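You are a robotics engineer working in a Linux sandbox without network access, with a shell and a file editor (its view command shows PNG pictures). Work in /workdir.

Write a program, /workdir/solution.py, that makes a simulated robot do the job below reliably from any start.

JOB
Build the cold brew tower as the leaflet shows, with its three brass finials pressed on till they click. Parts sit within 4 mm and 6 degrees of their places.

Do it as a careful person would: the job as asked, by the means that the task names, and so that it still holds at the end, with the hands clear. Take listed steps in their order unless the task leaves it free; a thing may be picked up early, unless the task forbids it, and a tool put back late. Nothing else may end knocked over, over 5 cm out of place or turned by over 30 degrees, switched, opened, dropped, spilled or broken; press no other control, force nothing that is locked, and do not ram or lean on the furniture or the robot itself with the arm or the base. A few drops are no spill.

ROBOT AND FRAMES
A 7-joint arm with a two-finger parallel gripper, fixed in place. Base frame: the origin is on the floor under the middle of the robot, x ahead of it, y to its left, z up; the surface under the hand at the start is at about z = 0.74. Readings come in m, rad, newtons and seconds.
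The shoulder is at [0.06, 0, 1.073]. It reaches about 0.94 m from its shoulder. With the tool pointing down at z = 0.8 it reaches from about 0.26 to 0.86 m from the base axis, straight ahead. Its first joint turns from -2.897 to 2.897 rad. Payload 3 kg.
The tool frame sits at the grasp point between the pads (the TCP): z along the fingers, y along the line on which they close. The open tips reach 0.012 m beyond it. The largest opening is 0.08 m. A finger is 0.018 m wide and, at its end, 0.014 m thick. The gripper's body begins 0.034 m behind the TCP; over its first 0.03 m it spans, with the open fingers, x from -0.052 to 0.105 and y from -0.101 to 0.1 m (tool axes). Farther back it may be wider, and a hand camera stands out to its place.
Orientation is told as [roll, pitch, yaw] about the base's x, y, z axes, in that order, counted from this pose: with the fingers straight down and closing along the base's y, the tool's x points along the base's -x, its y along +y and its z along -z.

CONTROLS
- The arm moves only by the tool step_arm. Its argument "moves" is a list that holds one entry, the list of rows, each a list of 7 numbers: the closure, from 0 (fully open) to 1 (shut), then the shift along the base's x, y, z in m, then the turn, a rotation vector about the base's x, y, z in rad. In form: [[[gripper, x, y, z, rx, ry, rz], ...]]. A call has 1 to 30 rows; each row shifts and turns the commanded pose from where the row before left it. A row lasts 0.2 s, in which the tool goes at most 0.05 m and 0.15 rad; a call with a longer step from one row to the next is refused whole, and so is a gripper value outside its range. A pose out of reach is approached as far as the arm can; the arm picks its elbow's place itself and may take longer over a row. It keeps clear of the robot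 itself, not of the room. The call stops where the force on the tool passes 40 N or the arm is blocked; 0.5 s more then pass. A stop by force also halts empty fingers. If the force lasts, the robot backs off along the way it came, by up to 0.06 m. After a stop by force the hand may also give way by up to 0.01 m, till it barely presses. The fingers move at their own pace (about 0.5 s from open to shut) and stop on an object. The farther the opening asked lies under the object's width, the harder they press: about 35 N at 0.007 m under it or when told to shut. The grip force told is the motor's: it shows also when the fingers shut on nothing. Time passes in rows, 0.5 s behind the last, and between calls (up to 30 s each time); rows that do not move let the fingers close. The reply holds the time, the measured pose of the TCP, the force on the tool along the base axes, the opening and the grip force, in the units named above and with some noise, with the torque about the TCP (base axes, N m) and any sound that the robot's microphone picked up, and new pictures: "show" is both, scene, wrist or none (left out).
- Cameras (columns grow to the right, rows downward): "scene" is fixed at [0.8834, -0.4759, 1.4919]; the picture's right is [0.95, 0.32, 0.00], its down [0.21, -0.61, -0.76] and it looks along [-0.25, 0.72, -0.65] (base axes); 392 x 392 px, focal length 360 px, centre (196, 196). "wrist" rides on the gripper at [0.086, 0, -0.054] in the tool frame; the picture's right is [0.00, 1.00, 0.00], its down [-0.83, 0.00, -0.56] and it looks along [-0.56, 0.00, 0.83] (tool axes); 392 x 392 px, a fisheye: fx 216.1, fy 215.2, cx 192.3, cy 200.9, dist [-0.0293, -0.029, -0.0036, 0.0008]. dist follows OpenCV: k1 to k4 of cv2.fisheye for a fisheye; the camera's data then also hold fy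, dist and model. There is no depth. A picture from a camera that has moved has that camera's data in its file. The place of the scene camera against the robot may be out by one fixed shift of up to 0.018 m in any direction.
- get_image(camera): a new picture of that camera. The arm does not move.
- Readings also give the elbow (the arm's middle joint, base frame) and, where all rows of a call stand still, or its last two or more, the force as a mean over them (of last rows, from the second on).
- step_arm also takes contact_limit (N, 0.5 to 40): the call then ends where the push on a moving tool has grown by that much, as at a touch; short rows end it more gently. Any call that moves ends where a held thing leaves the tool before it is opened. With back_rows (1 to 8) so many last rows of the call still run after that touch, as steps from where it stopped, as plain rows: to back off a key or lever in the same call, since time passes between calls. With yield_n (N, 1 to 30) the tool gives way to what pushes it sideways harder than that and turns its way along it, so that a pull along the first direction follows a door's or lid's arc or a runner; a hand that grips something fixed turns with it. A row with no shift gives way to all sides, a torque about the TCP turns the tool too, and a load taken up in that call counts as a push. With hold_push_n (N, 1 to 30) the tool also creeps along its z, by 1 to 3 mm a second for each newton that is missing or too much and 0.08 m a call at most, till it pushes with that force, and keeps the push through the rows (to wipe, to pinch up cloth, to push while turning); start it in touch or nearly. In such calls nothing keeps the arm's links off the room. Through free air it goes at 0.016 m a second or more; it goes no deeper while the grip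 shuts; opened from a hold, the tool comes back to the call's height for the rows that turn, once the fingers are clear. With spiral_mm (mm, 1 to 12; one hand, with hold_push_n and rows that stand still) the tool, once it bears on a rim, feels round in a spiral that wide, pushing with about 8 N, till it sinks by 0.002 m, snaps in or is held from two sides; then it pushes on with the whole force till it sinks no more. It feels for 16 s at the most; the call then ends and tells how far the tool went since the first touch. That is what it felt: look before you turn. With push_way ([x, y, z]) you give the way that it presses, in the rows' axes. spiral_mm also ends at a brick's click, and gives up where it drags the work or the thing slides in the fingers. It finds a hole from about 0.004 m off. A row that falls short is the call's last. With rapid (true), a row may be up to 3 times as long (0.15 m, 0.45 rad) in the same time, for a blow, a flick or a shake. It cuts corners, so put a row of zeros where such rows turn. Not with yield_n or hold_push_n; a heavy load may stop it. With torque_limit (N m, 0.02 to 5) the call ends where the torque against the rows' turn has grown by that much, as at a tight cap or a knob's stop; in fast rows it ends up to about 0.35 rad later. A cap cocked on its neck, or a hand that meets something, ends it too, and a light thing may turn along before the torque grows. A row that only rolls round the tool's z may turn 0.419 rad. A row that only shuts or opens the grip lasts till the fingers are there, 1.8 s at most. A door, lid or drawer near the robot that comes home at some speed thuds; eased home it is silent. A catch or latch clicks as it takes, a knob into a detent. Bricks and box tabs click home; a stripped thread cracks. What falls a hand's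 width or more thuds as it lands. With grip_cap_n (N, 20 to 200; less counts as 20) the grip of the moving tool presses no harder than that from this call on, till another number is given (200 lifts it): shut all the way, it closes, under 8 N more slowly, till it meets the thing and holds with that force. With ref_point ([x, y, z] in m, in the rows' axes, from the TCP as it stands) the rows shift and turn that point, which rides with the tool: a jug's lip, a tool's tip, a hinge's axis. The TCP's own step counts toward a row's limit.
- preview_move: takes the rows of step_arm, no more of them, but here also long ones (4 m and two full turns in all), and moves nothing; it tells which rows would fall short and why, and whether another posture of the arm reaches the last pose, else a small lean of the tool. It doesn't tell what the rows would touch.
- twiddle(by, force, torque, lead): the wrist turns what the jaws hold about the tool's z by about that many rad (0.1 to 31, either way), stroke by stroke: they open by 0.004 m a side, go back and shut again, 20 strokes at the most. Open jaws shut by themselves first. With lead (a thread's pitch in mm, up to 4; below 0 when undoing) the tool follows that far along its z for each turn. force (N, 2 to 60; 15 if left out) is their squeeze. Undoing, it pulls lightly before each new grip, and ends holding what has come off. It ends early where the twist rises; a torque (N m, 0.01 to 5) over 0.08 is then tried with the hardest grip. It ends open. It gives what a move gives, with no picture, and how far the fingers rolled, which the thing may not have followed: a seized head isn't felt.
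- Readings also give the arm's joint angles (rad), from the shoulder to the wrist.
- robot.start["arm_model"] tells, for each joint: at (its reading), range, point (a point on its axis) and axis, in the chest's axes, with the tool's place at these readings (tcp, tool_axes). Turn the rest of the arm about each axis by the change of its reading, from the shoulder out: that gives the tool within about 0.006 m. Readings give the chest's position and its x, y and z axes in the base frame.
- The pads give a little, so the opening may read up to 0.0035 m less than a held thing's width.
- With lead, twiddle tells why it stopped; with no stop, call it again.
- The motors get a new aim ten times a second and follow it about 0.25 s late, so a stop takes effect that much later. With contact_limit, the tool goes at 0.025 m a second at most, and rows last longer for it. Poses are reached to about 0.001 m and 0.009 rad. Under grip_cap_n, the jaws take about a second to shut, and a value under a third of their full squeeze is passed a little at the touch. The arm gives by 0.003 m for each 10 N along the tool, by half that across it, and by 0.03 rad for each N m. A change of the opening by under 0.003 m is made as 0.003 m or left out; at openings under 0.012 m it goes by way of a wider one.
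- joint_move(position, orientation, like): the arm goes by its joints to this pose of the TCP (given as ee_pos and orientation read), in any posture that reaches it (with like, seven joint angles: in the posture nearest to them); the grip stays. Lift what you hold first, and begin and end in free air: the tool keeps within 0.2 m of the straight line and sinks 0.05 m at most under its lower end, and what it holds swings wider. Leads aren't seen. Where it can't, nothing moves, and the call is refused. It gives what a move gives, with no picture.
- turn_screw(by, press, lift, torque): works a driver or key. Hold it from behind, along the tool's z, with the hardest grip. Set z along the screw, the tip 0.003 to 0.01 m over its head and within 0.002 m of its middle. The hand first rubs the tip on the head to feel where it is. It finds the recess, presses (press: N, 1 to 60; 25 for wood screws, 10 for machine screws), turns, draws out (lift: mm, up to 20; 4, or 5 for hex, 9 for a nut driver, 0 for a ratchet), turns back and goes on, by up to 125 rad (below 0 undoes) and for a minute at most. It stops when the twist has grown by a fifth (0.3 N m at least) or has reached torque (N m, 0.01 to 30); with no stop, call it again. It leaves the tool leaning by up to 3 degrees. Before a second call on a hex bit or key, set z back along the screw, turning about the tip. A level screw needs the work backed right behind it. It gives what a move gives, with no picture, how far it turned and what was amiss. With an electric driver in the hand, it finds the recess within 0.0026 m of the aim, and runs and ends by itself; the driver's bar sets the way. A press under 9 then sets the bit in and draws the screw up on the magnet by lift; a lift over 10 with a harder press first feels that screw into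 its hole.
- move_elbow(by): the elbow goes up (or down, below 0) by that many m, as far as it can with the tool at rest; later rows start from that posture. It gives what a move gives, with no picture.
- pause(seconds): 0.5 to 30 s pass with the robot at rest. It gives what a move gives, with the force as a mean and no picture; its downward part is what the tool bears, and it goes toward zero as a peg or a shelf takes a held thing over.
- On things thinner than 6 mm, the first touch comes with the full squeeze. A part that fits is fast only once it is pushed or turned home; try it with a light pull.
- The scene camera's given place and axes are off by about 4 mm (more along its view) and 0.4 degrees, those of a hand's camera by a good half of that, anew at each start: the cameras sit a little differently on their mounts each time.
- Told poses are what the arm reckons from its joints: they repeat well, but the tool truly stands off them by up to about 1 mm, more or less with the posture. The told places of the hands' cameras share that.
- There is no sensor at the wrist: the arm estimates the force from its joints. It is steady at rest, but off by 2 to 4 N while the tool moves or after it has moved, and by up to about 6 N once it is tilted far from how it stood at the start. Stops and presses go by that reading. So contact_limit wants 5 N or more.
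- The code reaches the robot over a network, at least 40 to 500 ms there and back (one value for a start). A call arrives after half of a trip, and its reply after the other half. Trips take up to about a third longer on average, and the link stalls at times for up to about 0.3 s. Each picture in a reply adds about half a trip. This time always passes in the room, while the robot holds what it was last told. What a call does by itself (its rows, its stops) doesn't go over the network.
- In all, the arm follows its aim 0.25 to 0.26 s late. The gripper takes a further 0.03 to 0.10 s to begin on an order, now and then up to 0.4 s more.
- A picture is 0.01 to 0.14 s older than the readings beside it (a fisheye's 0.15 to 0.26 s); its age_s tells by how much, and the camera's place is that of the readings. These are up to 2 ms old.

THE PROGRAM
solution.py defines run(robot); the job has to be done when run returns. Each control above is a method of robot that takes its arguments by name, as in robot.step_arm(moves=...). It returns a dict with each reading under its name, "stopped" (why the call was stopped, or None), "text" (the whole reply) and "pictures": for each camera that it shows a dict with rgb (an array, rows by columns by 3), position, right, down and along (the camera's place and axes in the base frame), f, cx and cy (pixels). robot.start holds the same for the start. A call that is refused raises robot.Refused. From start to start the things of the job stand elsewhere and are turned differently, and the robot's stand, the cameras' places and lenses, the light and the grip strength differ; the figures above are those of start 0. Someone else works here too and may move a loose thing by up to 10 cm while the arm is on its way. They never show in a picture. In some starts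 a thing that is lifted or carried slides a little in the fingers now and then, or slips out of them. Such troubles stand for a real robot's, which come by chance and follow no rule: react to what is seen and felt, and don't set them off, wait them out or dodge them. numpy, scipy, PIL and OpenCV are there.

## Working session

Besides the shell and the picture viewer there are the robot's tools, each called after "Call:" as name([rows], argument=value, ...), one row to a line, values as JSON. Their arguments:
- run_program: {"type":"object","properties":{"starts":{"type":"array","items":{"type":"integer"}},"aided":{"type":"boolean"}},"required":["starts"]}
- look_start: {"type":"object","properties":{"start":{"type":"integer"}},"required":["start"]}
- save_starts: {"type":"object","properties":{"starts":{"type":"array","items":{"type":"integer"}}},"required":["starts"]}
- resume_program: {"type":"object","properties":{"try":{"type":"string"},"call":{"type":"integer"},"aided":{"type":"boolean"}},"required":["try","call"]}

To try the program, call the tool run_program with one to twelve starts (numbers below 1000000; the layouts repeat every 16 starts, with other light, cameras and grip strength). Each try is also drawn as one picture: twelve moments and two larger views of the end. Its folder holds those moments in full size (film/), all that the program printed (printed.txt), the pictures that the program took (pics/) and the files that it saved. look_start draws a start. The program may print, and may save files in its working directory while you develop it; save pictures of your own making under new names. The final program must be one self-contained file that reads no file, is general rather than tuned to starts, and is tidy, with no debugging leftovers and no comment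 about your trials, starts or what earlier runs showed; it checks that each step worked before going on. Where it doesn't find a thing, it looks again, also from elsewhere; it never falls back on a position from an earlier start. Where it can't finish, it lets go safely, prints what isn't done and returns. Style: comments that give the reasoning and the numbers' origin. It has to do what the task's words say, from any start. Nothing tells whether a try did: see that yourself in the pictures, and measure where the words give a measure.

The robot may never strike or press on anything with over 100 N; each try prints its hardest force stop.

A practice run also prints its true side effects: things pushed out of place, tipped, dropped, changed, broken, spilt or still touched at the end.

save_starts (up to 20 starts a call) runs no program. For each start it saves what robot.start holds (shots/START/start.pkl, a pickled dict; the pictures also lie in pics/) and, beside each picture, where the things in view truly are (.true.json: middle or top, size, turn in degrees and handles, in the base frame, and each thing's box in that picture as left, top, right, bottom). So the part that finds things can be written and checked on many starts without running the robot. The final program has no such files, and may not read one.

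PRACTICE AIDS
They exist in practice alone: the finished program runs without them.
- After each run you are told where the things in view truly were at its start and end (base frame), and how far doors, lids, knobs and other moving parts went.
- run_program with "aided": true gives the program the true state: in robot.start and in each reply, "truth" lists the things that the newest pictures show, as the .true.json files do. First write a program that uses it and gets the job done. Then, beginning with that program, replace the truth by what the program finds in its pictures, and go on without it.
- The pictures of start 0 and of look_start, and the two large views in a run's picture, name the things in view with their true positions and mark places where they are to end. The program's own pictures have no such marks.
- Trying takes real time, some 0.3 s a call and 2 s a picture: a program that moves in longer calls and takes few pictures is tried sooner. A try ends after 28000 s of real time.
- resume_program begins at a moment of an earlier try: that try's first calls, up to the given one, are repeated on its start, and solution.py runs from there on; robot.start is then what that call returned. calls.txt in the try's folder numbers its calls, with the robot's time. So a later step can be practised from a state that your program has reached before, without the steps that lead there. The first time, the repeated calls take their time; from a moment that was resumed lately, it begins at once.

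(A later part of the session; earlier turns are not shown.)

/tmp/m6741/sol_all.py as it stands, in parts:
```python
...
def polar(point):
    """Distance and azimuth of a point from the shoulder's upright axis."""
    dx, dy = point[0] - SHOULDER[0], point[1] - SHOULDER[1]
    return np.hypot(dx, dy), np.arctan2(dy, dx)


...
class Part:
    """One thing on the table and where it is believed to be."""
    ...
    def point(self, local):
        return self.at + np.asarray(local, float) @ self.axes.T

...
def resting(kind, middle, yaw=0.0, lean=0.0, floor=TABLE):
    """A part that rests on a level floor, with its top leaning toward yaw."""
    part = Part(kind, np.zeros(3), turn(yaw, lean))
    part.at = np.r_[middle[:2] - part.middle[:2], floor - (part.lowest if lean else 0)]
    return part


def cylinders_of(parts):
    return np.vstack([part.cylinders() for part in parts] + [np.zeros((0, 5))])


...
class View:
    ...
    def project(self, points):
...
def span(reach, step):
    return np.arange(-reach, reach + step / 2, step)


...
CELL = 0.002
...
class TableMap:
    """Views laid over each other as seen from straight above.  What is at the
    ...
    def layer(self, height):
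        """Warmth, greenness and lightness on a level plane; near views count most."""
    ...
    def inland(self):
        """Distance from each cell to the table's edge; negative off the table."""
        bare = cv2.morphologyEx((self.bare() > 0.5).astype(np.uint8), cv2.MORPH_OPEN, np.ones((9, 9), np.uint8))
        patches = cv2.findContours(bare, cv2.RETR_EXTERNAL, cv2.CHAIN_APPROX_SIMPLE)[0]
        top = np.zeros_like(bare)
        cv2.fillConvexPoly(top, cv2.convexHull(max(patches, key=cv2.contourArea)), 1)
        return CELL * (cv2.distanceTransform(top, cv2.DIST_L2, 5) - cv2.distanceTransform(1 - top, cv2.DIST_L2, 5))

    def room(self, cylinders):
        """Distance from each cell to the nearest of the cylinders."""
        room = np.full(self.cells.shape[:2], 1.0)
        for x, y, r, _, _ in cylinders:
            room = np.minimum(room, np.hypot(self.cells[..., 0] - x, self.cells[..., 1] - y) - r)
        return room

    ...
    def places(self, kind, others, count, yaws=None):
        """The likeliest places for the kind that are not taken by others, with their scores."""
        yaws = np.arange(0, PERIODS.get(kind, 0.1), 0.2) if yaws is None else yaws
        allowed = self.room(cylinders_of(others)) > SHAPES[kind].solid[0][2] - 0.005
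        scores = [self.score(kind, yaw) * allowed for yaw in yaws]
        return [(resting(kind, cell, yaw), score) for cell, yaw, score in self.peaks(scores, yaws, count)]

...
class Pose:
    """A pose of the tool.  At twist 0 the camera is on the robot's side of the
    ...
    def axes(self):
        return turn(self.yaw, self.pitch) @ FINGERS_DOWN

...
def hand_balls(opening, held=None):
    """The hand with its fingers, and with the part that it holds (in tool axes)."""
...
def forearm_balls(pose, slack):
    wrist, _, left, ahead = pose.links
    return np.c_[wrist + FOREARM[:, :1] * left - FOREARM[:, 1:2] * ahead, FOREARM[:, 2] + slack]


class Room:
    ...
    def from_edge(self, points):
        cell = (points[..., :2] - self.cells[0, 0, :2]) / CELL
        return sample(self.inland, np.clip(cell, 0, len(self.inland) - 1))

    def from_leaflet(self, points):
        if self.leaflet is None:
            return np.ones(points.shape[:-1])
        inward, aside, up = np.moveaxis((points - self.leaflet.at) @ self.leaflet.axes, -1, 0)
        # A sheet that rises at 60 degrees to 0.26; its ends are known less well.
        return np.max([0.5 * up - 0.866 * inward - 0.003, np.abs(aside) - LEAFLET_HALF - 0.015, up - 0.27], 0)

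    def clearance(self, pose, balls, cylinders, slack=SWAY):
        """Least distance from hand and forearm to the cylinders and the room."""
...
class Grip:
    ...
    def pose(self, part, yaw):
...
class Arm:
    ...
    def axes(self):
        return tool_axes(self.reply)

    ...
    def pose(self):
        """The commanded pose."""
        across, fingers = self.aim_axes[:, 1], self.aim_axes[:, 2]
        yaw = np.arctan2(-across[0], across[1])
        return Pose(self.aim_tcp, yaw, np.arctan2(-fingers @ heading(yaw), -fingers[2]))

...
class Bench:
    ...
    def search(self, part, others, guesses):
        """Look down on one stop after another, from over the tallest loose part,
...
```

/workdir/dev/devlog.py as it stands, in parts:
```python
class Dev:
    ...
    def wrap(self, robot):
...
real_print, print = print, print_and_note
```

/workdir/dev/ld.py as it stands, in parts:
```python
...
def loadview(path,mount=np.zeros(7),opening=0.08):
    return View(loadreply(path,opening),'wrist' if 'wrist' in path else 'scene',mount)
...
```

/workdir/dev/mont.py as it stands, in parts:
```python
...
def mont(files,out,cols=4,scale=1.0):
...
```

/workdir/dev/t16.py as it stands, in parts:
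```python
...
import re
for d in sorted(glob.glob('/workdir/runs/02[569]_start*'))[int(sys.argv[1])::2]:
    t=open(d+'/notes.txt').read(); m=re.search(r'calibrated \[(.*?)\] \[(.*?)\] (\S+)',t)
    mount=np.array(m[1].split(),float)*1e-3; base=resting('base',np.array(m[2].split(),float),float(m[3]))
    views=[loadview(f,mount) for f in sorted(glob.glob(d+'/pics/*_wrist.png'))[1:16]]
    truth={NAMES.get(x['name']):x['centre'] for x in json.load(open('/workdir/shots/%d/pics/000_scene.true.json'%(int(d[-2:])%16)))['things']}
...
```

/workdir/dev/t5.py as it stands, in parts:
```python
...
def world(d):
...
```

Call:
run_program(starts=[64,65,66,67,68,69])

```text
start 64: the program ran to its end; ended at 425 s after 142 calls; force stops 0; side effects: none; picture: runs/031_start64/film.png
truly, at the start (base frame, m): round tower base middle [0.605, 0.228, 0.753], turned -60.0 degrees; long walnut post middle [0.5, 0.581, 0.829], turned -7.0 degrees; short beech post middle [0.518, 0.528, 0.825], turned -7.0 degrees; long walnut post middle [0.55, 0.574, 0.829], turned -7.0 degrees; short beech post middle [0.568, 0.521, 0.825], turned -7.0 degrees; long walnut post middle [0.599, 0.568, 0.829], turned -7.0 degrees; short beech post middle [0.618, 0.515, 0.825], turned -7.0 degrees; three-armed shelf middle [0.415, 0.35, 0.746], turned -26.0 degrees; three-armed shelf middle [0.219, 0.493, 0.746], turned 25.0 degrees; cork coaster middle [0.483, 0.075, 0.748], turned 148.0 degrees; straight glass carafe middle [0.815, 0.061, 0.776], turned 33.0 degrees; white drip lid middle [0.61, -0.087, 0.748], turned 27.0 degrees; short grounds glass middle [0.697, -0.054, 0.768], turned -25.0 degrees; stemmed steel filter middle [0.941, 0.035, 0.78], turned -149.0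 degrees; red shower lid middle [0.75, 0.127, 0.748], turned 10.0 degrees; tall water glass middle [0.815, -0.056, 0.777], turned 59.0 degrees
truly, at the end (base frame, m): round tower base middle [0.605, 0.228, 0.753], turned -60.0 degrees; long walnut post middle [0.546, 0.261, 0.831], turned -114.0 degrees; short beech post middle [0.518, 0.528, 0.825], turned -7.0 degrees; long walnut post middle [0.663, 0.263, 0.831], turned -13.0 degrees; short beech post middle [0.568, 0.522, 0.825], turned -8.0 degrees; long walnut post middle [0.585, 0.478, 0.768], turned -3.0 degrees; short beech post middle [0.618, 0.515, 0.825], turned -7.0 degrees; three-armed shelf middle [0.415, 0.35, 0.746], turned -26.0 degrees; three-armed shelf middle [0.219, 0.493, 0.746], turned 25.0 degrees; cork coaster middle [0.483, 0.075, 0.748], turned 148.0 degrees; straight glass carafe middle [0.815, 0.061, 0.776], turned 33.0 degrees; white drip lid middle [0.61, -0.087, 0.748], turned 27.0 degrees; short grounds glass middle [0.697, -0.054, 0.768], turned -25.0 degrees; stemmed steel filter middle [0.585, 0.027, 0.78], turned -99.0 degrees; red shower lid middle [0.75, 0.127, 0.748], turned 10.0 degrees; tall water glass middle [0.815, -0.056, 0.777], turned 59.0 degrees
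  179 SLID blue lid hand [ 0.207 -0.342  0.373] [58, 58, 56, 68]
  184 SLID blue lid touch [-0.901  0.041  0.267] [42, 60, 40, 68]
  210   !! DROP walnut post 4 [0.586 0.551 0.955] thud 0.0
walnut post 1: the walnut post slipped out of the fingers
  226 again close walnut post [0.785 0.744 0.75 ] lean 1.57 yaw 2.34 sup 0.64
  288   !! DROP walnut post 4 [0.501 0.58  0.955] thud 0.0
walnut post 2: the walnut post slipped out of the fingers
  307 again close walnut post [0.5   0.58  0.845] lean 0.00 yaw -0.00 sup 0.00
  330 again close walnut post [0.415 0.619 0.758] lean 1.73 yaw 2.61 sup 0.65
  369 SLID walnut post hand [  7.478  -0.466 -14.884] [44, 44, 42, 46, 43]
walnut post 3: no room for a grip on the walnut post
walnut post 3: no room for a grip on the walnut post
walnut post 3: no room for a grip on the walnut post
walnut post 3: no room for a grip on the walnut post
walnut post 3: no room for a grip on the walnut post
walnut post 3: no room for a grip on the walnut post
Not done: the walnut post 3 is not in place; still to be placed: walnut post 3, coaster, carafe, white lid, lower shelf, grounds glass, filter, red lid, beech post 1, beech post 2, beech post 3, upper shelf, finial 1, finial 2, finial 3, water glass, needle, blue lid
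built 3 clicks 0

start 65: the program ran to its end; ended at 737 s after 275 calls; force stops 0; side effects: none; picture: runs/031_start65/film.png
truly, at the start (base frame, m): round tower base middle [0.545, 0.288, 0.753], turned -135.0 degrees; long walnut post middle [0.368, 0.665, 0.829], turned -7.0 degrees; short beech post middle [0.387, 0.612, 0.825], turned -7.0 degrees; long walnut post middle [0.418, 0.659, 0.829], turned -7.0 degrees; short beech post middle [0.436, 0.606, 0.825], turned -7.0 degrees; long walnut post middle [0.467, 0.652, 0.829], turned -7.0 degrees; short beech post middle [0.486, 0.6, 0.825], turned -7.0 degrees; three-armed shelf middle [0.308, 0.355, 0.746], turned -22.0 degrees; three-armed shelf middle [0.127, 0.516, 0.746], turned 93.0 degrees; cork coaster middle [0.42, 0.11, 0.748], turned -54.0 degrees; straight glass carafe middle [0.437, 0.204, 0.776], turned -40.0 degrees; white drip lid middle [0.739, -0.136, 0.748], turned -124.0 degrees; short grounds glass middle [0.536, 0.046, 0.768], turned 60.0 degrees; stemmed steel filter middle [0.787, 0.171, 0.78], turned 58.0 degrees; red shower lid middle [0.682, 0.018, 0.748], turned -52.0 degrees; tall water glass middle [0.706, 0.409, 0.777], turned -105.0 degrees
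truly, at the end (base frame, m): round tower base middle [0.545, 0.288, 0.753], turned -135.0 degrees; long walnut post middle [0.563, 0.353, 0.831], turned -7.0 degrees; short beech post middle [0.387, 0.612, 0.825], turned -7.0 degrees; long walnut post middle [0.479, 0.27, 0.831], turned -139.0 degrees; short beech post middle [0.436, 0.606, 0.825], turned -7.0 degrees; long walnut post middle [0.593, 0.239, 0.831], turned -21.0 degrees; short beech post middle [0.486, 0.6, 0.825], turned -7.0 degrees; three-armed shelf middle [0.308, 0.355, 0.746], turned -22.0 degrees; three-armed shelf middle [0.127, 0.516, 0.746], turned 93.0 degrees; cork coaster middle [0.42, 0.11, 0.748], turned -54.0 degrees; straight glass carafe middle [0.437, 0.204, 0.776], turned -40.0 degrees; white drip lid middle [0.739, -0.136, 0.748], turned -124.0 degrees; short grounds glass middle [0.536, 0.046, 0.768], turned 60.0 degrees; stemmed steel filter middle [0.787, 0.171, 0.78], turned 58.0 degrees; red shower lid middle [0.682, 0.018, 0.748], turned -52.0 degrees; tall water glass middle [0.285, 0.51, 0.778], turned -26.0 degrees
   58   !! outline water glass [0.704 0.409 0.74 ] 0.46
  136 again close water glass [0.775 0.429 0.777] lean 0.00 yaw -0.00 sup 0.66
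  207 SLID water glass hand [3.388 0.556 7.019] [119, 119, 130, 127]
  211   !! peck water glass, set aside -5.7263
  220   !! peck water glass, set aside -5.6279
  228   !! peck water glass, set aside -6.2279
  236   !! peck water glass, set aside -5.6279
  244   !! peck water glass, set aside -5.7279
walnut post 1: the water glass does not come to rest in its place
walnut post 1: the walnut post slipped out of the fingers
walnut post 2: the walnut post slipped out of the fingers
walnut post 3: the walnut post slipped out of the fingers
Not done: still to be placed: coaster, carafe, white lid, lower shelf, grounds glass, filter, red lid, beech post 1, beech post 2, beech post 3, upper shelf, finial 1, finial 2, finial 3, water glass, needle, blue lid
built 4 clicks 0

start 66: the program ran to its end; ended at 476 s after 154 calls; force stops 0; side effects: none; picture: runs/031_start66/film.png
truly, at the start (base frame, m): round tower base middle [0.519, 0.288, 0.753], turned -54.0 degrees; long walnut post middle [0.538, 0.714, 0.829], turned -63.0 degrees; short beech post middle [0.505, 0.669, 0.825], turned -63.0 degrees; long walnut post middle [0.561, 0.67, 0.829], turned -63.0 degrees; short beech post middle [0.527, 0.625, 0.825], turned -63.0 degrees; long walnut post middle [0.583, 0.625, 0.829], turned -63.0 degrees; short beech post middle [0.55, 0.58, 0.825], turned -63.0 degrees; three-armed shelf middle [0.34, 0.452, 0.746], turned -51.0 degrees; three-armed shelf middle [0.154, 0.63, 0.746], turned 90.0 degrees; cork coaster middle [0.617, 0.089, 0.748], turned -31.0 degrees; straight glass carafe middle [0.743, 0.229, 0.776], turned 93.0 degrees; white drip lid middle [0.725, -0.008, 0.748], turned -163.0 degrees; short grounds glass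 middle [0.536, 0.045, 0.768], turned -50.0 degrees; stemmed steel filter middle [0.591, -0.047, 0.78], turned -123.0 degrees; red shower lid middle [0.442, 0.095, 0.748], turned -20.0 degrees; tall water glass middle [0.887, 0.202, 0.777], turned -87.0 degrees
truly, at the end (base frame, m): round tower base middle [0.519, 0.288, 0.753], turned -54.0 degrees; long walnut post middle [0.457, 0.316, 0.831], turned -3.0 degrees; short beech post middle [0.505, 0.67, 0.825], turned -63.0 degrees; long walnut post middle [0.574, 0.327, 0.831], turned -104.0 degrees; short beech post middle [0.527, 0.625, 0.825], turned -63.0 degrees; long walnut post middle [0.663, 0.664, 0.758], turned -65.0 degrees; short beech post middle [0.55, 0.58, 0.825], turned -63.0 degrees; three-armed shelf middle [0.34, 0.452, 0.746], turned -51.0 degrees; three-armed shelf middle [0.154, 0.63, 0.746], turned 90.0 degrees; cork coaster middle [0.617, 0.089, 0.748], turned -31.0 degrees; straight glass carafe middle [0.743, 0.229, 0.776], turned 93.0 degrees; white drip lid middle [0.725, -0.008, 0.748], turned -163.0 degrees; short grounds glass middle [0.536, 0.045, 0.768], turned -50.0 degrees; stemmed steel filter middle [0.591, -0.047, 0.78], turned -123.0 degrees; red shower lid middle [0.442, 0.095, 0.748], turned -20.0 degrees; tall water glass middle [0.779, -0.132, 0.778], turned -110.0 degrees
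   56   !! outline water glass [0.888 0.202 0.74 ] 0.44
  180 SLID water glass hand [11.468 -0.292 23.535] [-6, -6, 157, 156]
  256   !! DROP walnut post 4 [0.587 0.601 0.904] thud 0.0
walnut post 1: the walnut post slipped out of the fingers
  285 again close walnut post [0.662 0.664 0.759] lean 1.75 yaw 0.47 sup 0.60
  363   !! DROP walnut post 11 [0.534 0.571 0.954] thud 0.0
walnut post 2: the walnut post slipped out of the fingers
  385 again close walnut post [0.488 0.522 0.757] lean 1.75 yaw -2.05 sup 0.48
  429 SLID walnut post hand [ 0.176 -0.324 -0.108] [51, 51, 65, 68, 80]
walnut post 3: no room for a grip on the walnut post
walnut post 3: no room for a grip on the walnut post
walnut post 3: no room for a grip on the walnut post
walnut post 3: no room for a grip on the walnut post
walnut post 3: no room for a grip on the walnut post
walnut post 3: no room for a grip on the walnut post
Not done: the walnut post 3 is not in place; still to be placed: walnut post 3, coaster, carafe, white lid, lower shelf, grounds glass, filter, red lid, beech post 1, beech post 2, beech post 3, upper shelf, finial 1, finial 2, finial 3, water glass, needle, blue lid
built 3 clicks 0

start 67: the program ran to its end; ended at 344 s after 98 calls; force stops 0; side effects: tower low2 on the floor; picture: runs/031_start67/film.png
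truly, at the start (base frame, m): round tower base middle [0.575, 0.424, 0.753], turned 51.0 degrees; long walnut post middle [0.34, 0.65, 0.829], turned -23.0 degrees; short beech post middle [0.343, 0.594, 0.825], turned -23.0 degrees; long walnut post middle [0.386, 0.63, 0.829], turned -23.0 degrees; short beech post middle [0.389, 0.575, 0.825], turned -23.0 degrees; long walnut post middle [0.432, 0.611, 0.829], turned -23.0 degrees; short beech post middle [0.435, 0.555, 0.825], turned -23.0 degrees; three-armed shelf middle [0.31, 0.388, 0.746], turned 49.0 degrees; three-armed shelf middle [0.128, 0.513, 0.746], turned -13.0 degrees; cork coaster middle [0.651, -0.117, 0.748], turned -78.0 degrees; straight glass carafe middle [0.665, 0.0, 0.776], turned -168.0 degrees; white drip lid middle [0.537, 0.036, 0.748], turned -150.0 degrees; short grounds glass middle [0.686, 0.092, 0.768], turned -45.0 degrees; stemmed steel filter middle [0.61, 0.116, 0.78], turned 12.0 degrees; red shower lid middle [0.355, 0.202, 0.748], turned -132.0 degrees; tall water glass middle [0.729, 0.167, 0.777], turned 69.0 degrees
truly, at the end (base frame, m): round tower base middle [0.575, 0.424, 0.753], turned 51.0 degrees; long walnut post middle [0.449, 0.566, 0.773], turned 49.0 degrees; short beech post middle [0.343, 0.594, 0.825], turned -23.0 degrees; long walnut post middle [0.638, 0.448, 0.831], turned 2.0 degrees; short beech post middle [0.389, 0.575, 0.825], turned -23.0 degrees; short beech post middle [0.435, 0.554, 0.825], turned -24.0 degrees; three-armed shelf middle [0.31, 0.388, 0.746], turned 49.0 degrees; three-armed shelf middle [0.128, 0.513, 0.746], turned -13.0 degrees; cork coaster middle [0.651, -0.117, 0.748], turned -78.0 degrees; straight glass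 carafe middle [0.665, 0.0, 0.776], turned -168.0 degrees; white drip lid middle [0.537, 0.036, 0.748], turned -150.0 degrees; short grounds glass middle [0.686, 0.092, 0.768], turned -45.0 degrees; stemmed steel filter middle [0.61, 0.116, 0.78], turned 12.0 degrees; red shower lid middle [0.355, 0.202, 0.748], turned -132.0 degrees; tall water glass middle [0.729, 0.167, 0.777], turned 69.0 degrees; brass valve needle middle [0.477, 0.591, 0.798], turned -23.0 degrees
  129   !! DROP walnut post 9 [0.55  0.531 0.903] thud 0.0
walnut post 1: the walnut post slipped out of the fingers
  148 again close walnut post [0.55  0.531 0.821] lean 0.00 yaw 0.18 sup 0.00
  165 again close walnut post [0.814 0.711 0.749] lean 1.57 yaw -0.80 sup 0.82
  236   !! DROP walnut post 8 [0.398 0.604 0.954] thud 0.0
walnut post 2: the walnut post slipped out of the fingers
  283 again close walnut post [0.398 0.605 0.845] lean 0.00 yaw -0.10 sup 0.00
  308 again close walnut post [0.879 0.322 0.75 ] lean 1.57 yaw -0.83 sup 0.52
walnut post 2: no room for a grip on the walnut post
walnut post 2: no room for a grip on the walnut post
walnut post 2: no room for a grip on the walnut post
walnut post 2: no room for a grip on the walnut post
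walnut post 2: no room for a grip on the walnut post
Not done: the walnut post 2 is not in place; still to be placed: walnut post 2, walnut post 3, coaster, carafe, white lid, lower shelf, grounds glass, filter, red lid, beech post 1, beech post 2, beech post 3, upper shelf, finial 1, finial 2, finial 3, water glass, needle, blue lid
built 2 clicks 0

start 68: the program ran to its end; ended at 406 s after 134 calls; force stops 0; side effects: none; picture: runs/031_start68/film.png
truly, at the start (base frame, m): round tower base middle [0.47, 0.373, 0.753], turned -131.0 degrees; long walnut post middle [0.366, 0.75, 0.829], turned -13.0 degrees; short beech post middle [0.379, 0.696, 0.825], turned -13.0 degrees; long walnut post middle [0.415, 0.739, 0.829], turned -13.0 degrees; short beech post middle [0.427, 0.684, 0.825], turned -13.0 degrees; long walnut post middle [0.463, 0.727, 0.829], turned -13.0 degrees; short beech post middle [0.476, 0.673, 0.825], turned -13.0 degrees; three-armed shelf middle [0.272, 0.495, 0.746], turned -2.0 degrees; three-armed shelf middle [0.133, 0.664, 0.746], turned 77.0 degrees; cork coaster middle [0.661, 0.091, 0.748], turned 8.0 degrees; straight glass carafe middle [0.608, 0.513, 0.776], turned -131.0 degrees; white drip lid middle [0.455, 0.059, 0.748], turned 11.0 degrees; short grounds glass middle [0.517, 0.195, 0.768], turned 8.0 degrees; stemmed steel filter middle [0.607, 0.286, 0.78], turned 140.0 degrees; red shower lid middle [0.562, 0.023, 0.748], turned 174.0 degrees; tall water glass middle [0.58, 0.618, 0.777], turned 153.0 degrees
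truly, at the end (base frame, m): round tower base middle [0.47, 0.373, 0.753], turned -131.0 degrees; long walnut post middle [0.521, 0.329, 0.831], turned 86.0 degrees; short beech post middle [0.379, 0.696, 0.825], turned -13.0 degrees; long walnut post middle [0.411, 0.63, 0.764], turned 10.0 degrees; short beech post middle [0.427, 0.684, 0.825], turned -13.0 degrees; long walnut post middle [0.483, 0.44, 0.831], turned -28.0 degrees; short beech post middle [0.476, 0.673, 0.825], turned -13.0 degrees; three-armed shelf middle [0.272, 0.495, 0.746], turned -2.0 degrees; three-armed shelf middle [0.133, 0.664, 0.746], turned 77.0 degrees; cork coaster middle [0.661, 0.091, 0.748], turned 8.0 degrees; straight glass carafe middle [0.608, 0.513, 0.776], turned -131.0 degrees; white drip lid middle [0.455, 0.059, 0.748], turned 11.0 degrees; short grounds glass middle [0.517, 0.195, 0.768], turned 8.0 degrees; stemmed steel filter middle [0.607, 0.286, 0.78], turned 140.0 degrees; red shower lid middle [0.562, 0.023, 0.748], turned 174.0 degrees; tall water glass middle [0.58, 0.618, 0.777], turned 153.0 degrees
  135   !! DROP walnut post 3 [0.363 0.743 0.931] thud 0.0
walnut post 1: the walnut post slipped out of the fingers
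  160 again close walnut post [0.236 0.738 0.749] lean 1.57 yaw -2.01 sup 0.62
  202 SLID walnut post hand [ 0.36   0.477 -0.119] [18, 18, 29, 47, 46]
  210   !! pushed [ 0.725  0.095 15.043] [1.7, -1.2, 11.7]
  210   !! peck walnut post 1 15.043
  222   !! pushed [ 0.374  0.497 15.255] [1.0, -4.5, 9.2]
  224   !! peck walnut post 1 15.2509
  238   !! pushed [ 1.077 -0.022 15.16 ] [1.6, -1.8, 9.3]
walnut post 2: the walnut post slipped out of the fingers
walnut post 3: no room for a grip on the walnut post
walnut post 3: no room for a grip on the walnut post
walnut post 3: no room for a grip on the walnut post
walnut post 3: no room for a grip on the walnut post
walnut post 3: no room for a grip on the walnut post
walnut post 3: no room for a grip on the walnut post
Not done: the walnut post 3 is not in place; still to be placed: walnut post 3, coaster, carafe, white lid, lower shelf, grounds glass, filter, red lid, beech post 1, beech post 2, beech post 3, upper shelf, finial 1, finial 2, finial 3, water glass, needle, blue lid
built 3 clicks 0

start 69: the program ran to its end; ended at 772 s after 229 calls; force stops 3, the hardest at 40 N; side effects: none; picture: runs/031_start69/film.png
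truly, at the start (base frame, m): round tower base middle [0.368, 0.438, 0.753], turned -45.0 degrees; long walnut post middle [0.265, 0.773, 0.829], turned -25.0 degrees; short beech post middle [0.266, 0.717, 0.825], turned -25.0 degrees; long walnut post middle [0.31, 0.752, 0.829], turned -25.0 degrees; short beech post middle [0.311, 0.696, 0.825], turned -25.0 degrees; long walnut post middle [0.355, 0.73, 0.829], turned -25.0 degrees; short beech post middle [0.356, 0.674, 0.825], turned -25.0 degrees; three-armed shelf middle [0.183, 0.596, 0.746], turned -48.0 degrees; three-armed shelf middle [0.028, 0.785, 0.746], turned 24.0 degrees; cork coaster middle [0.662, 0.22, 0.748], turned -155.0 degrees; straight glass carafe middle [0.434, 0.193, 0.776], turned 148.0 degrees; white drip lid middle [0.469, 0.068, 0.748], turned 34.0 degrees; short grounds glass middle [0.709, 0.088, 0.768], turned -139.0 degrees; stemmed steel filter middle [0.475, 0.356, 0.78], turned 142.0 degrees; red shower lid middle [0.576, 0.122, 0.748], turned -130.0 degrees; tall water glass middle [0.49, 0.534, 0.777], turned 104.0 degrees
truly, at the end (base frame, m): round tower base middle [0.368, 0.438, 0.753], turned -45.0 degrees; long walnut post middle [0.302, 0.456, 0.831], turned -38.0 degrees; short beech post middle [0.266, 0.717, 0.825], turned -25.0 degrees; long walnut post middle [0.4, 1.074, 0.75], turned -96.0 degrees; short beech post middle [0.311, 0.696, 0.825], turned -26.0 degrees; long walnut post middle [0.416, 0.486, 0.831], turned -70.0 degrees; short beech post middle [0.356, 0.674, 0.825], turned -25.0 degrees; three-armed shelf middle [0.183, 0.596, 0.746], turned -48.0 degrees; three-armed shelf middle [0.028, 0.785, 0.746], turned 24.0 degrees; cork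 coaster middle [0.662, 0.22, 0.748], turned -155.0 degrees; straight glass carafe middle [0.434, 0.193, 0.776], turned 148.0 degrees; white drip lid middle [0.469, 0.068, 0.748], turned 34.0 degrees; short grounds glass middle [0.709, 0.088, 0.768], turned -139.0 degrees; stemmed steel filter middle [0.475, 0.356, 0.78], turned 142.0 degrees; red shower lid middle [0.576, 0.122, 0.748], turned -130.0 degrees; tall water glass middle [0.546, 0.258, 0.778], turned 81.0 degrees
  223   !! DROP walnut post 2 [0.348 0.718 0.91 ] thud 0.0
walnut post 1: the walnut post slipped out of the fingers
  240 again close walnut post [0.351 0.726 0.845] lean 0.00 yaw 0.00 sup 0.86
  303   !! DROP walnut post 8 [0.315 0.683 0.954] thud 0.0
walnut post 2: the walnut post slipped out of the fingers
  344 again close walnut post [0.285 0.682 0.779] lean 1.68 yaw 2.63 sup 0.42
  367 again close walnut post [0.315 0.683 0.845] lean 0.00 yaw -0.16 sup 0.00
  387   !! stopped in row 4: the force on the tool passed its limit at 40 N (the readings are from after the s
walnut post 2: stopped in row 4: the force on the tool passed its limit at 40 N (the readings are from after the stop); the commanded pose is now the measured one
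  423 again close walnut post [0.315 0.683 0.845] lean 0.00 yaw -0.16 sup 0.00
  445 again close walnut post [0.315 0.683 0.845] lean 0.00 yaw -0.16 sup 0.00
walnut post 2: stopped in row 5: the force on the tool passed its limit at 40 N (the readings are from after the stop); the commanded pose is now the measured one
walnut post 2: stopped in row 5: the force on the tool passed its limit at 40 N (the readings are from after the stop); the commanded pose is now the measured one
walnut post 3: no room for a grip on the walnut post
walnut post 3: no room for a grip on the walnut post
walnut post 3: no room for a grip on the walnut post
walnut post 3: no room for a grip on the walnut post
walnut post 3: no room for a grip on the walnut post
walnut post 3: no room for a grip on the walnut post
Not done: the walnut post 3 is not in place; still to be placed: walnut post 3, coaster, carafe, white lid, lower shelf, grounds glass, filter, red lid, beech post 1, beech post 2, beech post 3, upper shelf, finial 1, finial 2, finial 3, water glass, needle, blue lid
built 3 clicks 0
```

```bash
cd /workdir; grep -E "!!|again|PRINT|===|plan" runs/031_start69/notes.txt | sed -n '/DROP walnut post 8/,$p' | cut -c1-200 | cut -c1-60,130-260 | head -50; grep -E "force on" runs/031_start69/notes.txt | grep -o "{.*" ; sed -n '/park water/,/=== walnut post 2/p' runs/031_start65/notes.txt | head -24 | cut -c1-150
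```

```text
  303   !! DROP walnut post 8 [0.315 0.683 0.954] thud 0.0
  308   !! the held thing left the tool {} [ 1.15  0.47  0.0
PRINT walnut post 2: the walnut post slipped out of the fing
  316 again walnut post [0.315 0.683 0.845] lean 0.00 sup 0.
  320 again walnut post [0.315 0.683 0.845] lean 0.00 sup 0.
  329 again walnut post [0.288 0.682 0.779] lean 1.68 sup 0.
  344 again close walnut post [0.285 0.682 0.779] lean 1.68 
  353 again walnut post [0.301 0.455 0.831] lean 0.00 sup 0.
  367 again close walnut post [0.315 0.683 0.845] lean 0.00 
  376 again walnut post [0.673 0.715 0.749] lean 1.57 sup 0.
  387   !! stopped in row 4: the force on the tool passed it pose is now the measured one {} [ 0.77  1.07  0.11  0.81 -0.1   1.26 -
PRINT walnut post 2: stopped in row 4: the force on the tool commanded pose is now the measured one
  396 again walnut post [0.315 0.683 0.845] lean 0.00 sup 0.
  401 again walnut post [0.315 0.683 0.845] lean 0.00 sup 0.
  409 again walnut post [0.302 0.677 0.845] lean 0.00 sup 0.
  423 again close walnut post [0.315 0.683 0.845] lean 0.00 
  431 again walnut post [0.303 0.453 0.831] lean 0.00 sup 0.
  445 again close walnut post [0.315 0.683 0.845] lean 0.00 
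  454 again walnut post [0.692 0.74  0.749] lean 1.57 sup 0.
  464   !! stopped in row 5: the force on the tool passed it pose is now the measured one {} [ 0.77  1.08  0.12  0.82 -0.11  1.25 -
PRINT walnut post 2: stopped in row 5: the force on the tool commanded pose is now the measured one
  473 again walnut post [0.315 0.683 0.845] lean 0.00 sup 0.
  477 again walnut post [0.315 0.683 0.845] lean 0.00 sup 0.
  486 again walnut post [0.303 0.676 0.845] lean 0.00 sup 0.
  500 again close walnut post [0.315 0.683 0.845] lean 0.00 
  508 again walnut post [0.303 0.453 0.831] lean 0.00 sup 0.
  522 again close walnut post [0.315 0.683 0.845] lean 0.00 
  531 again walnut post [0.676 0.724 0.749] lean 1.57 sup 0.
  542   !! stopped in row 5: the force on the tool passed it pose is now the measured one {} [ 0.76  1.08  0.13  0.83 -0.12  1.24 -
PRINT walnut post 2: stopped in row 5: the force on the tool commanded pose is now the measured one
  551 again walnut post [0.315 0.683 0.845] lean 0.00 sup 0.
  556 again walnut post [0.315 0.683 0.845] lean 0.00 sup 0.
  565 again walnut post [0.303 0.677 0.844] lean 0.00 sup 0.
  579 again close walnut post [0.315 0.683 0.845] lean 0.00 
  587 again walnut post [0.303 0.453 0.831] lean 0.00 sup 0.
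  601 again close walnut post [0.315 0.683 0.845] lean 0.00 
  610 again walnut post [0.736 0.79  0.749] lean 1.57 sup 0.
  623 again close walnut post [0.674 0.772 0.749] lean 1.57 
  623 === park blue lid [ 0.646 -0.02   0.748] 0.0
  623 plan blue lid r 0.66 twist -0.17 pitch 0.31 lower 0.00
  676 plan walnut post r 0.80 twist -0.00 pitch -0.17 lower 
  738 === walnut post 3 (call 225)
PRINT walnut post 3: no room for a grip on the walnut post
PRINT walnut post 3: no room for a grip on the walnut post
PRINT walnut post 3: no room for a grip on the walnut post
PRINT walnut post 3: no room for a grip on the walnut post
PRINT walnut post 3: no room for a grip on the walnut post
PRINT walnut post 3: no room for a grip on the walnut post
PRINT Not done: the walnut post 3 is not in place; still to ounds glass, filter, red lid, beech post 1, beech post 2, beech post 3,
{} [ 0.77  1.07  0.11  0.81 -0.1   1.26 -1.52]
{} [ 0.77  1.08  0.12  0.82 -0.11  1.25 -1.51]
{} [ 0.76  1.08  0.13  0.83 -0.12  1.24 -1.51]
  170 === park water glass [0.284 0.507 0.777] 0.0
  170 plan water glass r 0.83 twist -0.70 pitch -0.45 lower 0.00
  180 elbow 0.0422 0.0022 [ 0.012 -0.031 -0.019 -0.015  0.021  0.005 -0.006] [-0.234 -0.443  0.402] None
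  183   locate water glass   sup 0.69 d [-0.5  0.3  0. ] [0. 0. 0.]
  185   locate water glass   sup 0.68 d [-0.1  0.1  0.1] [0. 0. 0.]
  190 gripped water glass 0.058 21.9 servo 0.9
  190   ref    water glass   sup 0.50 d [-0.6  0.9  0.2] [0. 3. 0.]
  200 elbow 0.0431 0.0005 [-0.011 -0.034  0.017  0.06   0.052  0.001 -0.045] [ 0.234 -0.435  0.599] None
  207   hand   water glass   sup 0.00 d [ 0.1  0.5 -7.8] [-0. -1.  0.] pts [119, 119, 130, 127]
  207 SLID water glass hand [3.388 0.556 7.019] [119, 119, 130, 127]
  208 miss [-0.075 -0.224  2.773]
  210 down  [ 0.125 -0.324 -5.927] [1.0, -0.6, 0.0]
  211   touch  water glass   sup 0.00 d [ 0.  -0.1  0. ] [0. 0. 0.] pts [115, 142, 137, 137]
  211   !! peck water glass, set aside -5.7263
  214   hand   water glass   sup 0.00 d [-0.   0.2  0. ] [0. 0. 0.] pts [118, 135, 131, 129]
  216 miss [-0.284 -0.624  2.572]
  219 down  [-0.184 -0.624 -5.828] [3.0, 0.0, 0.1]
  220   touch  water glass   sup 0.00 d [-0.   0.2  0. ] [0. 0. 0.] pts [123, 139, 135, 133]
  220   !! peck water glass, set aside -5.6279
  222   hand   water glass   sup 0.00 d [-0.   0.4  0. ] [0. 0. 0.] pts [119, 134, 131, 129]
  224 miss [-0.21  -0.8    2.972]
  227 down  [-0.047  0.323 -6.028] [1.6, -1.1, 1.1]
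  228   touch  water glass   sup 0.00 d [ 0.  -0.5  0. ] [0. 0. 0.] pts [119, 141, 138, 135]
  228   !! peck water glass, set aside -6.2279
```

View /workdir/runs/031_start69/film.png

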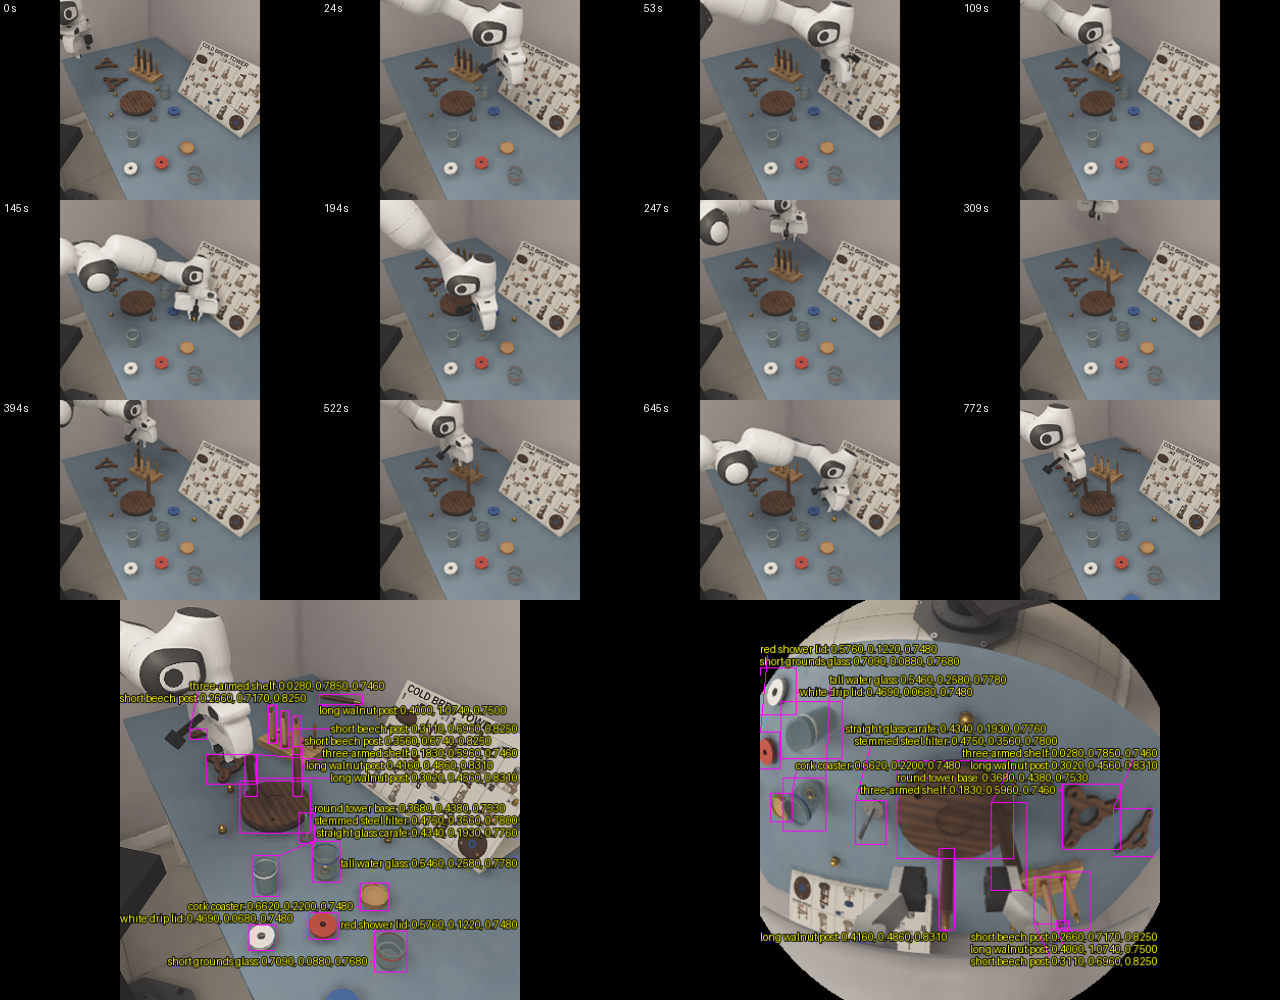

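```bash
cd /workdir/dev && cat > t18.py <<'EOF'
from t5 import *
d='/workdir/runs/031_start69'
B=world(d); _,log=pickle.load(open(d+'/log.pkl','rb'))
L=B.room.leaflet; print('leaflet',L.at,L.yaw)
calls=[e for e in log if e[0]=='call']
for i,e in enumerate(calls):
    if 'force on' in str(e[1]['stopped']):
        for q in calls[i-1:i+1]:
            r=q[1]; pose=Pose(np.array(r['ee_pos']),r['orientation'][2],r['orientation'][1]); b=hand_balls(r['opening']); P=b[:,:3]@pose.axes.T+pose.tcp
            j=(B.room.from_leaflet(P)-b[:,3]).argmin()
            print(r['clock'],pose.tcp,np.array(r['orientation']),r['ft_force'],r['wrist_torque'],'cl %.3f'%B.room.clearance(pose,b,cylinders_of(B.parts)),'leaf',(P[j]-L.at)@L.axes,'edge',B.room.from_edge(P).min(),q[3])
        break
r=calls[i][1]
v=loadview(d+'/pics/000_scene.png'); im=cv2.resize(v.rgb[...,::-1].astype(np.uint8),None,fx=2.5,fy=2.5)
for p in v.project(P[::5]): cv2.circle(im,tuple((p*2.5).astype(int)),1,(0,0,255),-1)
for p in v.project(forearm_balls(pose,0)[:,:3]): cv2.circle(im,tuple((p*2.5).astype(int)),4,(255,0,255),-1)
for a in (-.21,.21):
  for h in (0,.26): cv2.circle(im,tuple((v.project(L.point([h*.577,a,h]))*2.5).astype(int)),4,(0,255,0),-1)
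cv2.imwrite('/tmp/f.png',im[:600,200:])
EOF
python3 t18.py
```

```text
leaflet [ 0.468 -0.012  0.74 ] -2.3431853071795867
142.5 [0.667 0.399 0.759] [-0.007  0.457  1.623] [-1.7, -1.7, -0.8] [0.03, 0.05, 0.09] cl 0.025 leaf [-0.357 -0.211  0.06 ] edge 0.1243009 [ 4.     0.001  0.    -0.009  0.     0.     0.   ]
144.6 [0.667 0.4   0.757] [-0.007  0.457  1.623] [-0.5, -0.2, 0.6] [-0.06, 0.12, 0.04] cl 0.023 leaf [-0.358 -0.211  0.058] edge 0.12368947 [ 7.     0.     0.    -0.008  0.     0.     0.   ]
```

View /tmp/f.png

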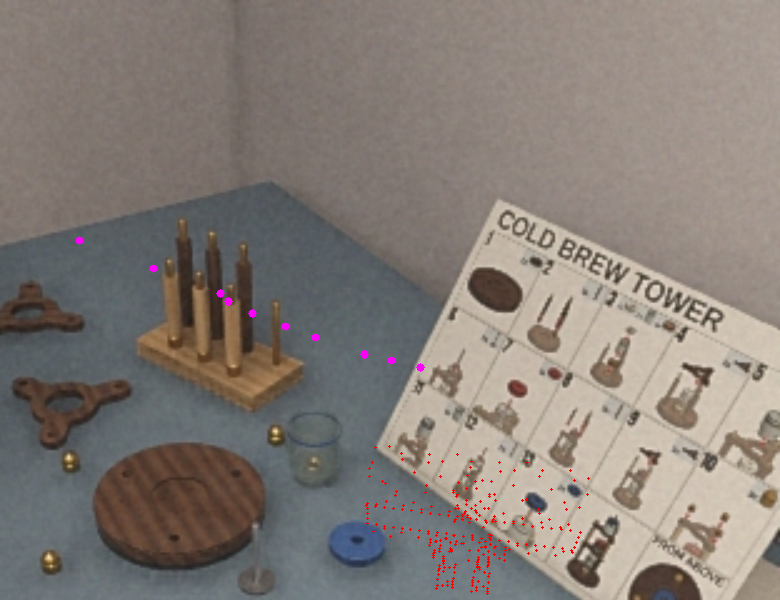

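```bash
cd /workdir/dev && cat > t19.py <<'EOF'
from ld import *
for d in sorted(glob.glob('/workdir/runs/0[23]*_start*/states.pkl'),key=lambda d:int(d.split('start')[1].split('/')[0])%16):
    s=pickle.load(open(d,'rb')); l=s['room'][2]; k=[k for k in s if k!='room'][0]; base=s[k]['parts'][0][1]
    if d.split('/')[-2][:3]<'025': continue
    if l is None: print(d.split('/')[-2],None); continue
    L=Part(*l); print(int(d.split('start')[1].split('/')[0])%16,d.split('/')[-2][:3],L.at[:2],'yaw-az %.2f'%wrap(L.yaw-polar(L.at)[1]),'r %.2f'%polar(L.at)[0],'base in leaflet frame',((base-L.at)@L.axes)[:2])
EOF
python3 t19.py
```

```text
0 029 [0.935 0.193] yaw-az 0.55 r 0.90 base in leaflet frame [-0.212  0.256]
0 031 [0.935 0.191] yaw-az 0.56 r 0.90 base in leaflet frame [-0.212  0.255]
1 031 [0.946 0.177] yaw-az 0.83 r 0.90 base in leaflet frame [-0.112  0.401]
1 029 [0.948 0.175] yaw-az 0.84 r 0.91 base in leaflet frame [-0.111  0.405]
2 031 [0.886 0.306] yaw-az 0.48 r 0.88 base in leaflet frame [-0.261  0.258]
2 029 [0.889 0.301] yaw-az 0.48 r 0.88 base in leaflet frame [-0.26   0.263]
3 031 [0.904 0.285] yaw-az 0.41 r 0.89 base in leaflet frame [-0.15   0.325]
3 028 [0.907 0.282] yaw-az 0.42 r 0.89 base in leaflet frame [-0.129  0.234]
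3 029 [0.903 0.284] yaw-az 0.41 r 0.89 base in leaflet frame [-0.149  0.323]
4 031 [ 0.531 -0.076] yaw-az -2.18 r 0.48 base in leaflet frame [-0.28  -0.357]
4 025 [ 0.523 -0.07 ] yaw-az -2.19 r 0.47 base in leaflet frame [-0.281 -0.348]
4 029 [ 0.514 -0.061] yaw-az -2.21 r 0.46 base in leaflet frame [-0.281 -0.334]
5 031 [ 0.468 -0.012] yaw-az -2.31 r 0.41 base in leaflet frame [-0.252 -0.388]
5 026 [ 0.468 -0.013] yaw-az -2.31 r 0.41 base in leaflet frame [-0.254 -0.387]
5 029 [ 0.468 -0.013] yaw-az -2.31 r 0.41 base in leaflet frame [-0.253 -0.388]
6 029 [0.347 0.175] yaw-az -2.92 r 0.34 base in leaflet frame [-0.25  -0.025]
6 026 [0.332 0.189] yaw-az -2.98 r 0.33 base in leaflet frame [-0.25  -0.006]
7 029 [0.886 0.257] yaw-az 0.56 r 0.87 base in leaflet frame [-0.192  0.312]
7 025 [0.885 0.257] yaw-az 0.56 r 0.86 base in leaflet frame [-0.192  0.312]
8 026 [0.988 0.222] yaw-az 0.60 r 0.95 base in leaflet frame [-0.17   0.293]
8 029 [0.982 0.226] yaw-az 0.59 r 0.95 base in leaflet frame [-0.17   0.287]
9 026 [0.989 0.237] yaw-az 0.55 r 0.96 base in leaflet frame [-0.197  0.285]
9 029 [0.99  0.241] yaw-az 0.55 r 0.96 base in leaflet frame [-0.199  0.283]
10 029 [0.914 0.245] yaw-az 0.52 r 0.89 base in leaflet frame [-0.22   0.332]
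10 026 [0.912 0.248] yaw-az 0.52 r 0.89 base in leaflet frame [-0.22  0.33]
11 029 [0.961 0.252] yaw-az 0.36 r 0.94 base in leaflet frame [-0.299  0.248]
11 026 [0.963 0.249] yaw-az 0.36 r 0.94 base in leaflet frame [-0.297  0.25 ]
12 027 [0.829 0.306] yaw-az 0.36 r 0.83 base in leaflet frame [-0.22  0.21]
12 026 [0.829 0.306] yaw-az 0.36 r 0.83 base in leaflet frame [-0.22   0.209]
12 028 [0.828 0.307] yaw-az 0.36 r 0.83 base in leaflet frame [-0.22   0.209]
13 026 [0.943 0.202] yaw-az 0.60 r 0.91 base in leaflet frame [-0.234  0.375]
14 025 [0.271 0.249] yaw-az 3.07 r 0.33 base in leaflet frame [-0.234  0.072]
15 025 [ 0.536 -0.083] yaw-az -2.17 r 0.48 base in leaflet frame [-0.254 -0.384]
```

```bash
cd /workdir/dev && cat > t20.py <<'EOF'
"""leaflet detection on all layouts"""
from ld import *
import re
D={}
for d in sorted(glob.glob('/workdir/runs/02[569]_start*')): D[int(d[-2:])%16]=d
ims=[]
for k in sorted(D):
    d=D[k]; t=open(d+'/notes.txt').read(); m=re.search(r'calibrated \[(.*?)\] \[(.*?)\] (\S+)',t)
    mount=np.array(m[1].split(),float)*1e-3; base=resting('base',np.array(m[2].split(),float),float(m[3]))
    views=[loadview(f,mount) for f in sorted(glob.glob(d+'/pics/*_wrist.png'))[1:16]]
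    T=TableMap(views,base.at,.6); inland=T.inland()
    c=T.places('leaflet',[],1,polar(base.at)[1]+span(1.2,.1))[0]; c=T.places('leaflet',[],1,c[0].yaw+span(.06,.02))[0]; L=c[0]
    w,g,l=T.layer(0.0); im=np.dstack([(l*100+128-w*100),l*100+128,l*100+128+w*100]).clip(0,255).astype(np.uint8); im[np.abs(inland)<.003]=(0,0,255)
    px=lambda p:tuple(((p[:2]-T.cells[0,0,:2])/CELL).astype(int))
    cv2.line(im,px(L.point([0,-.21,0])),px(L.point([0,.21,0])),(0,255,0),2)
    im=cv2.resize(im[::-1],(330,330),interpolation=cv2.INTER_AREA); cv2.putText(im,'%d %.2f'%(k,c[1]),(3,14),0,.5,(0,255,255),1); ims.append(im)
    print(k,'%.2f yaw %.2f inland %.3f'%(c[1],L.yaw,inland[px(L.at)[::-1]]),L.at[:2])
mont(ims,'/tmp/f.png',4)
EOF
python3 t20.py
```

```text
0 0.87 yaw 0.76 inland 0.189 [0.933 0.195]
1 0.86 yaw 1.04 inland 0.169 [0.948 0.175]
2 0.75 yaw 0.84 inland 0.146 [0.889 0.303]
3 0.87 yaw 0.73 inland 0.169 [0.903 0.284]
4 0.72 yaw 0.66 inland 0.149 [0.824 0.353]
5 0.76 yaw 0.90 inland 0.162 [0.714 0.467]
6 0.87 yaw 0.91 inland 0.144 [0.917 0.325]
7 0.88 yaw 0.86 inland 0.167 [0.886 0.257]
8 0.88 yaw 0.82 inland 0.165 [0.984 0.224]
9 0.86 yaw 0.81 inland 0.193 [0.988 0.241]
10 0.86 yaw 0.78 inland 0.142 [0.912 0.247]
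11 0.85 yaw 0.61 inland 0.145 [0.961 0.252]
12 0.86 yaw 0.75 inland 0.200 [0.831 0.304]
13 0.87 yaw 0.82 inland 0.143 [0.937 0.206]
14 0.82 yaw 0.71 inland 0.141 [0.849 0.431]
15 0.81 yaw 0.67 inland 0.136 [0.846 0.329]
```

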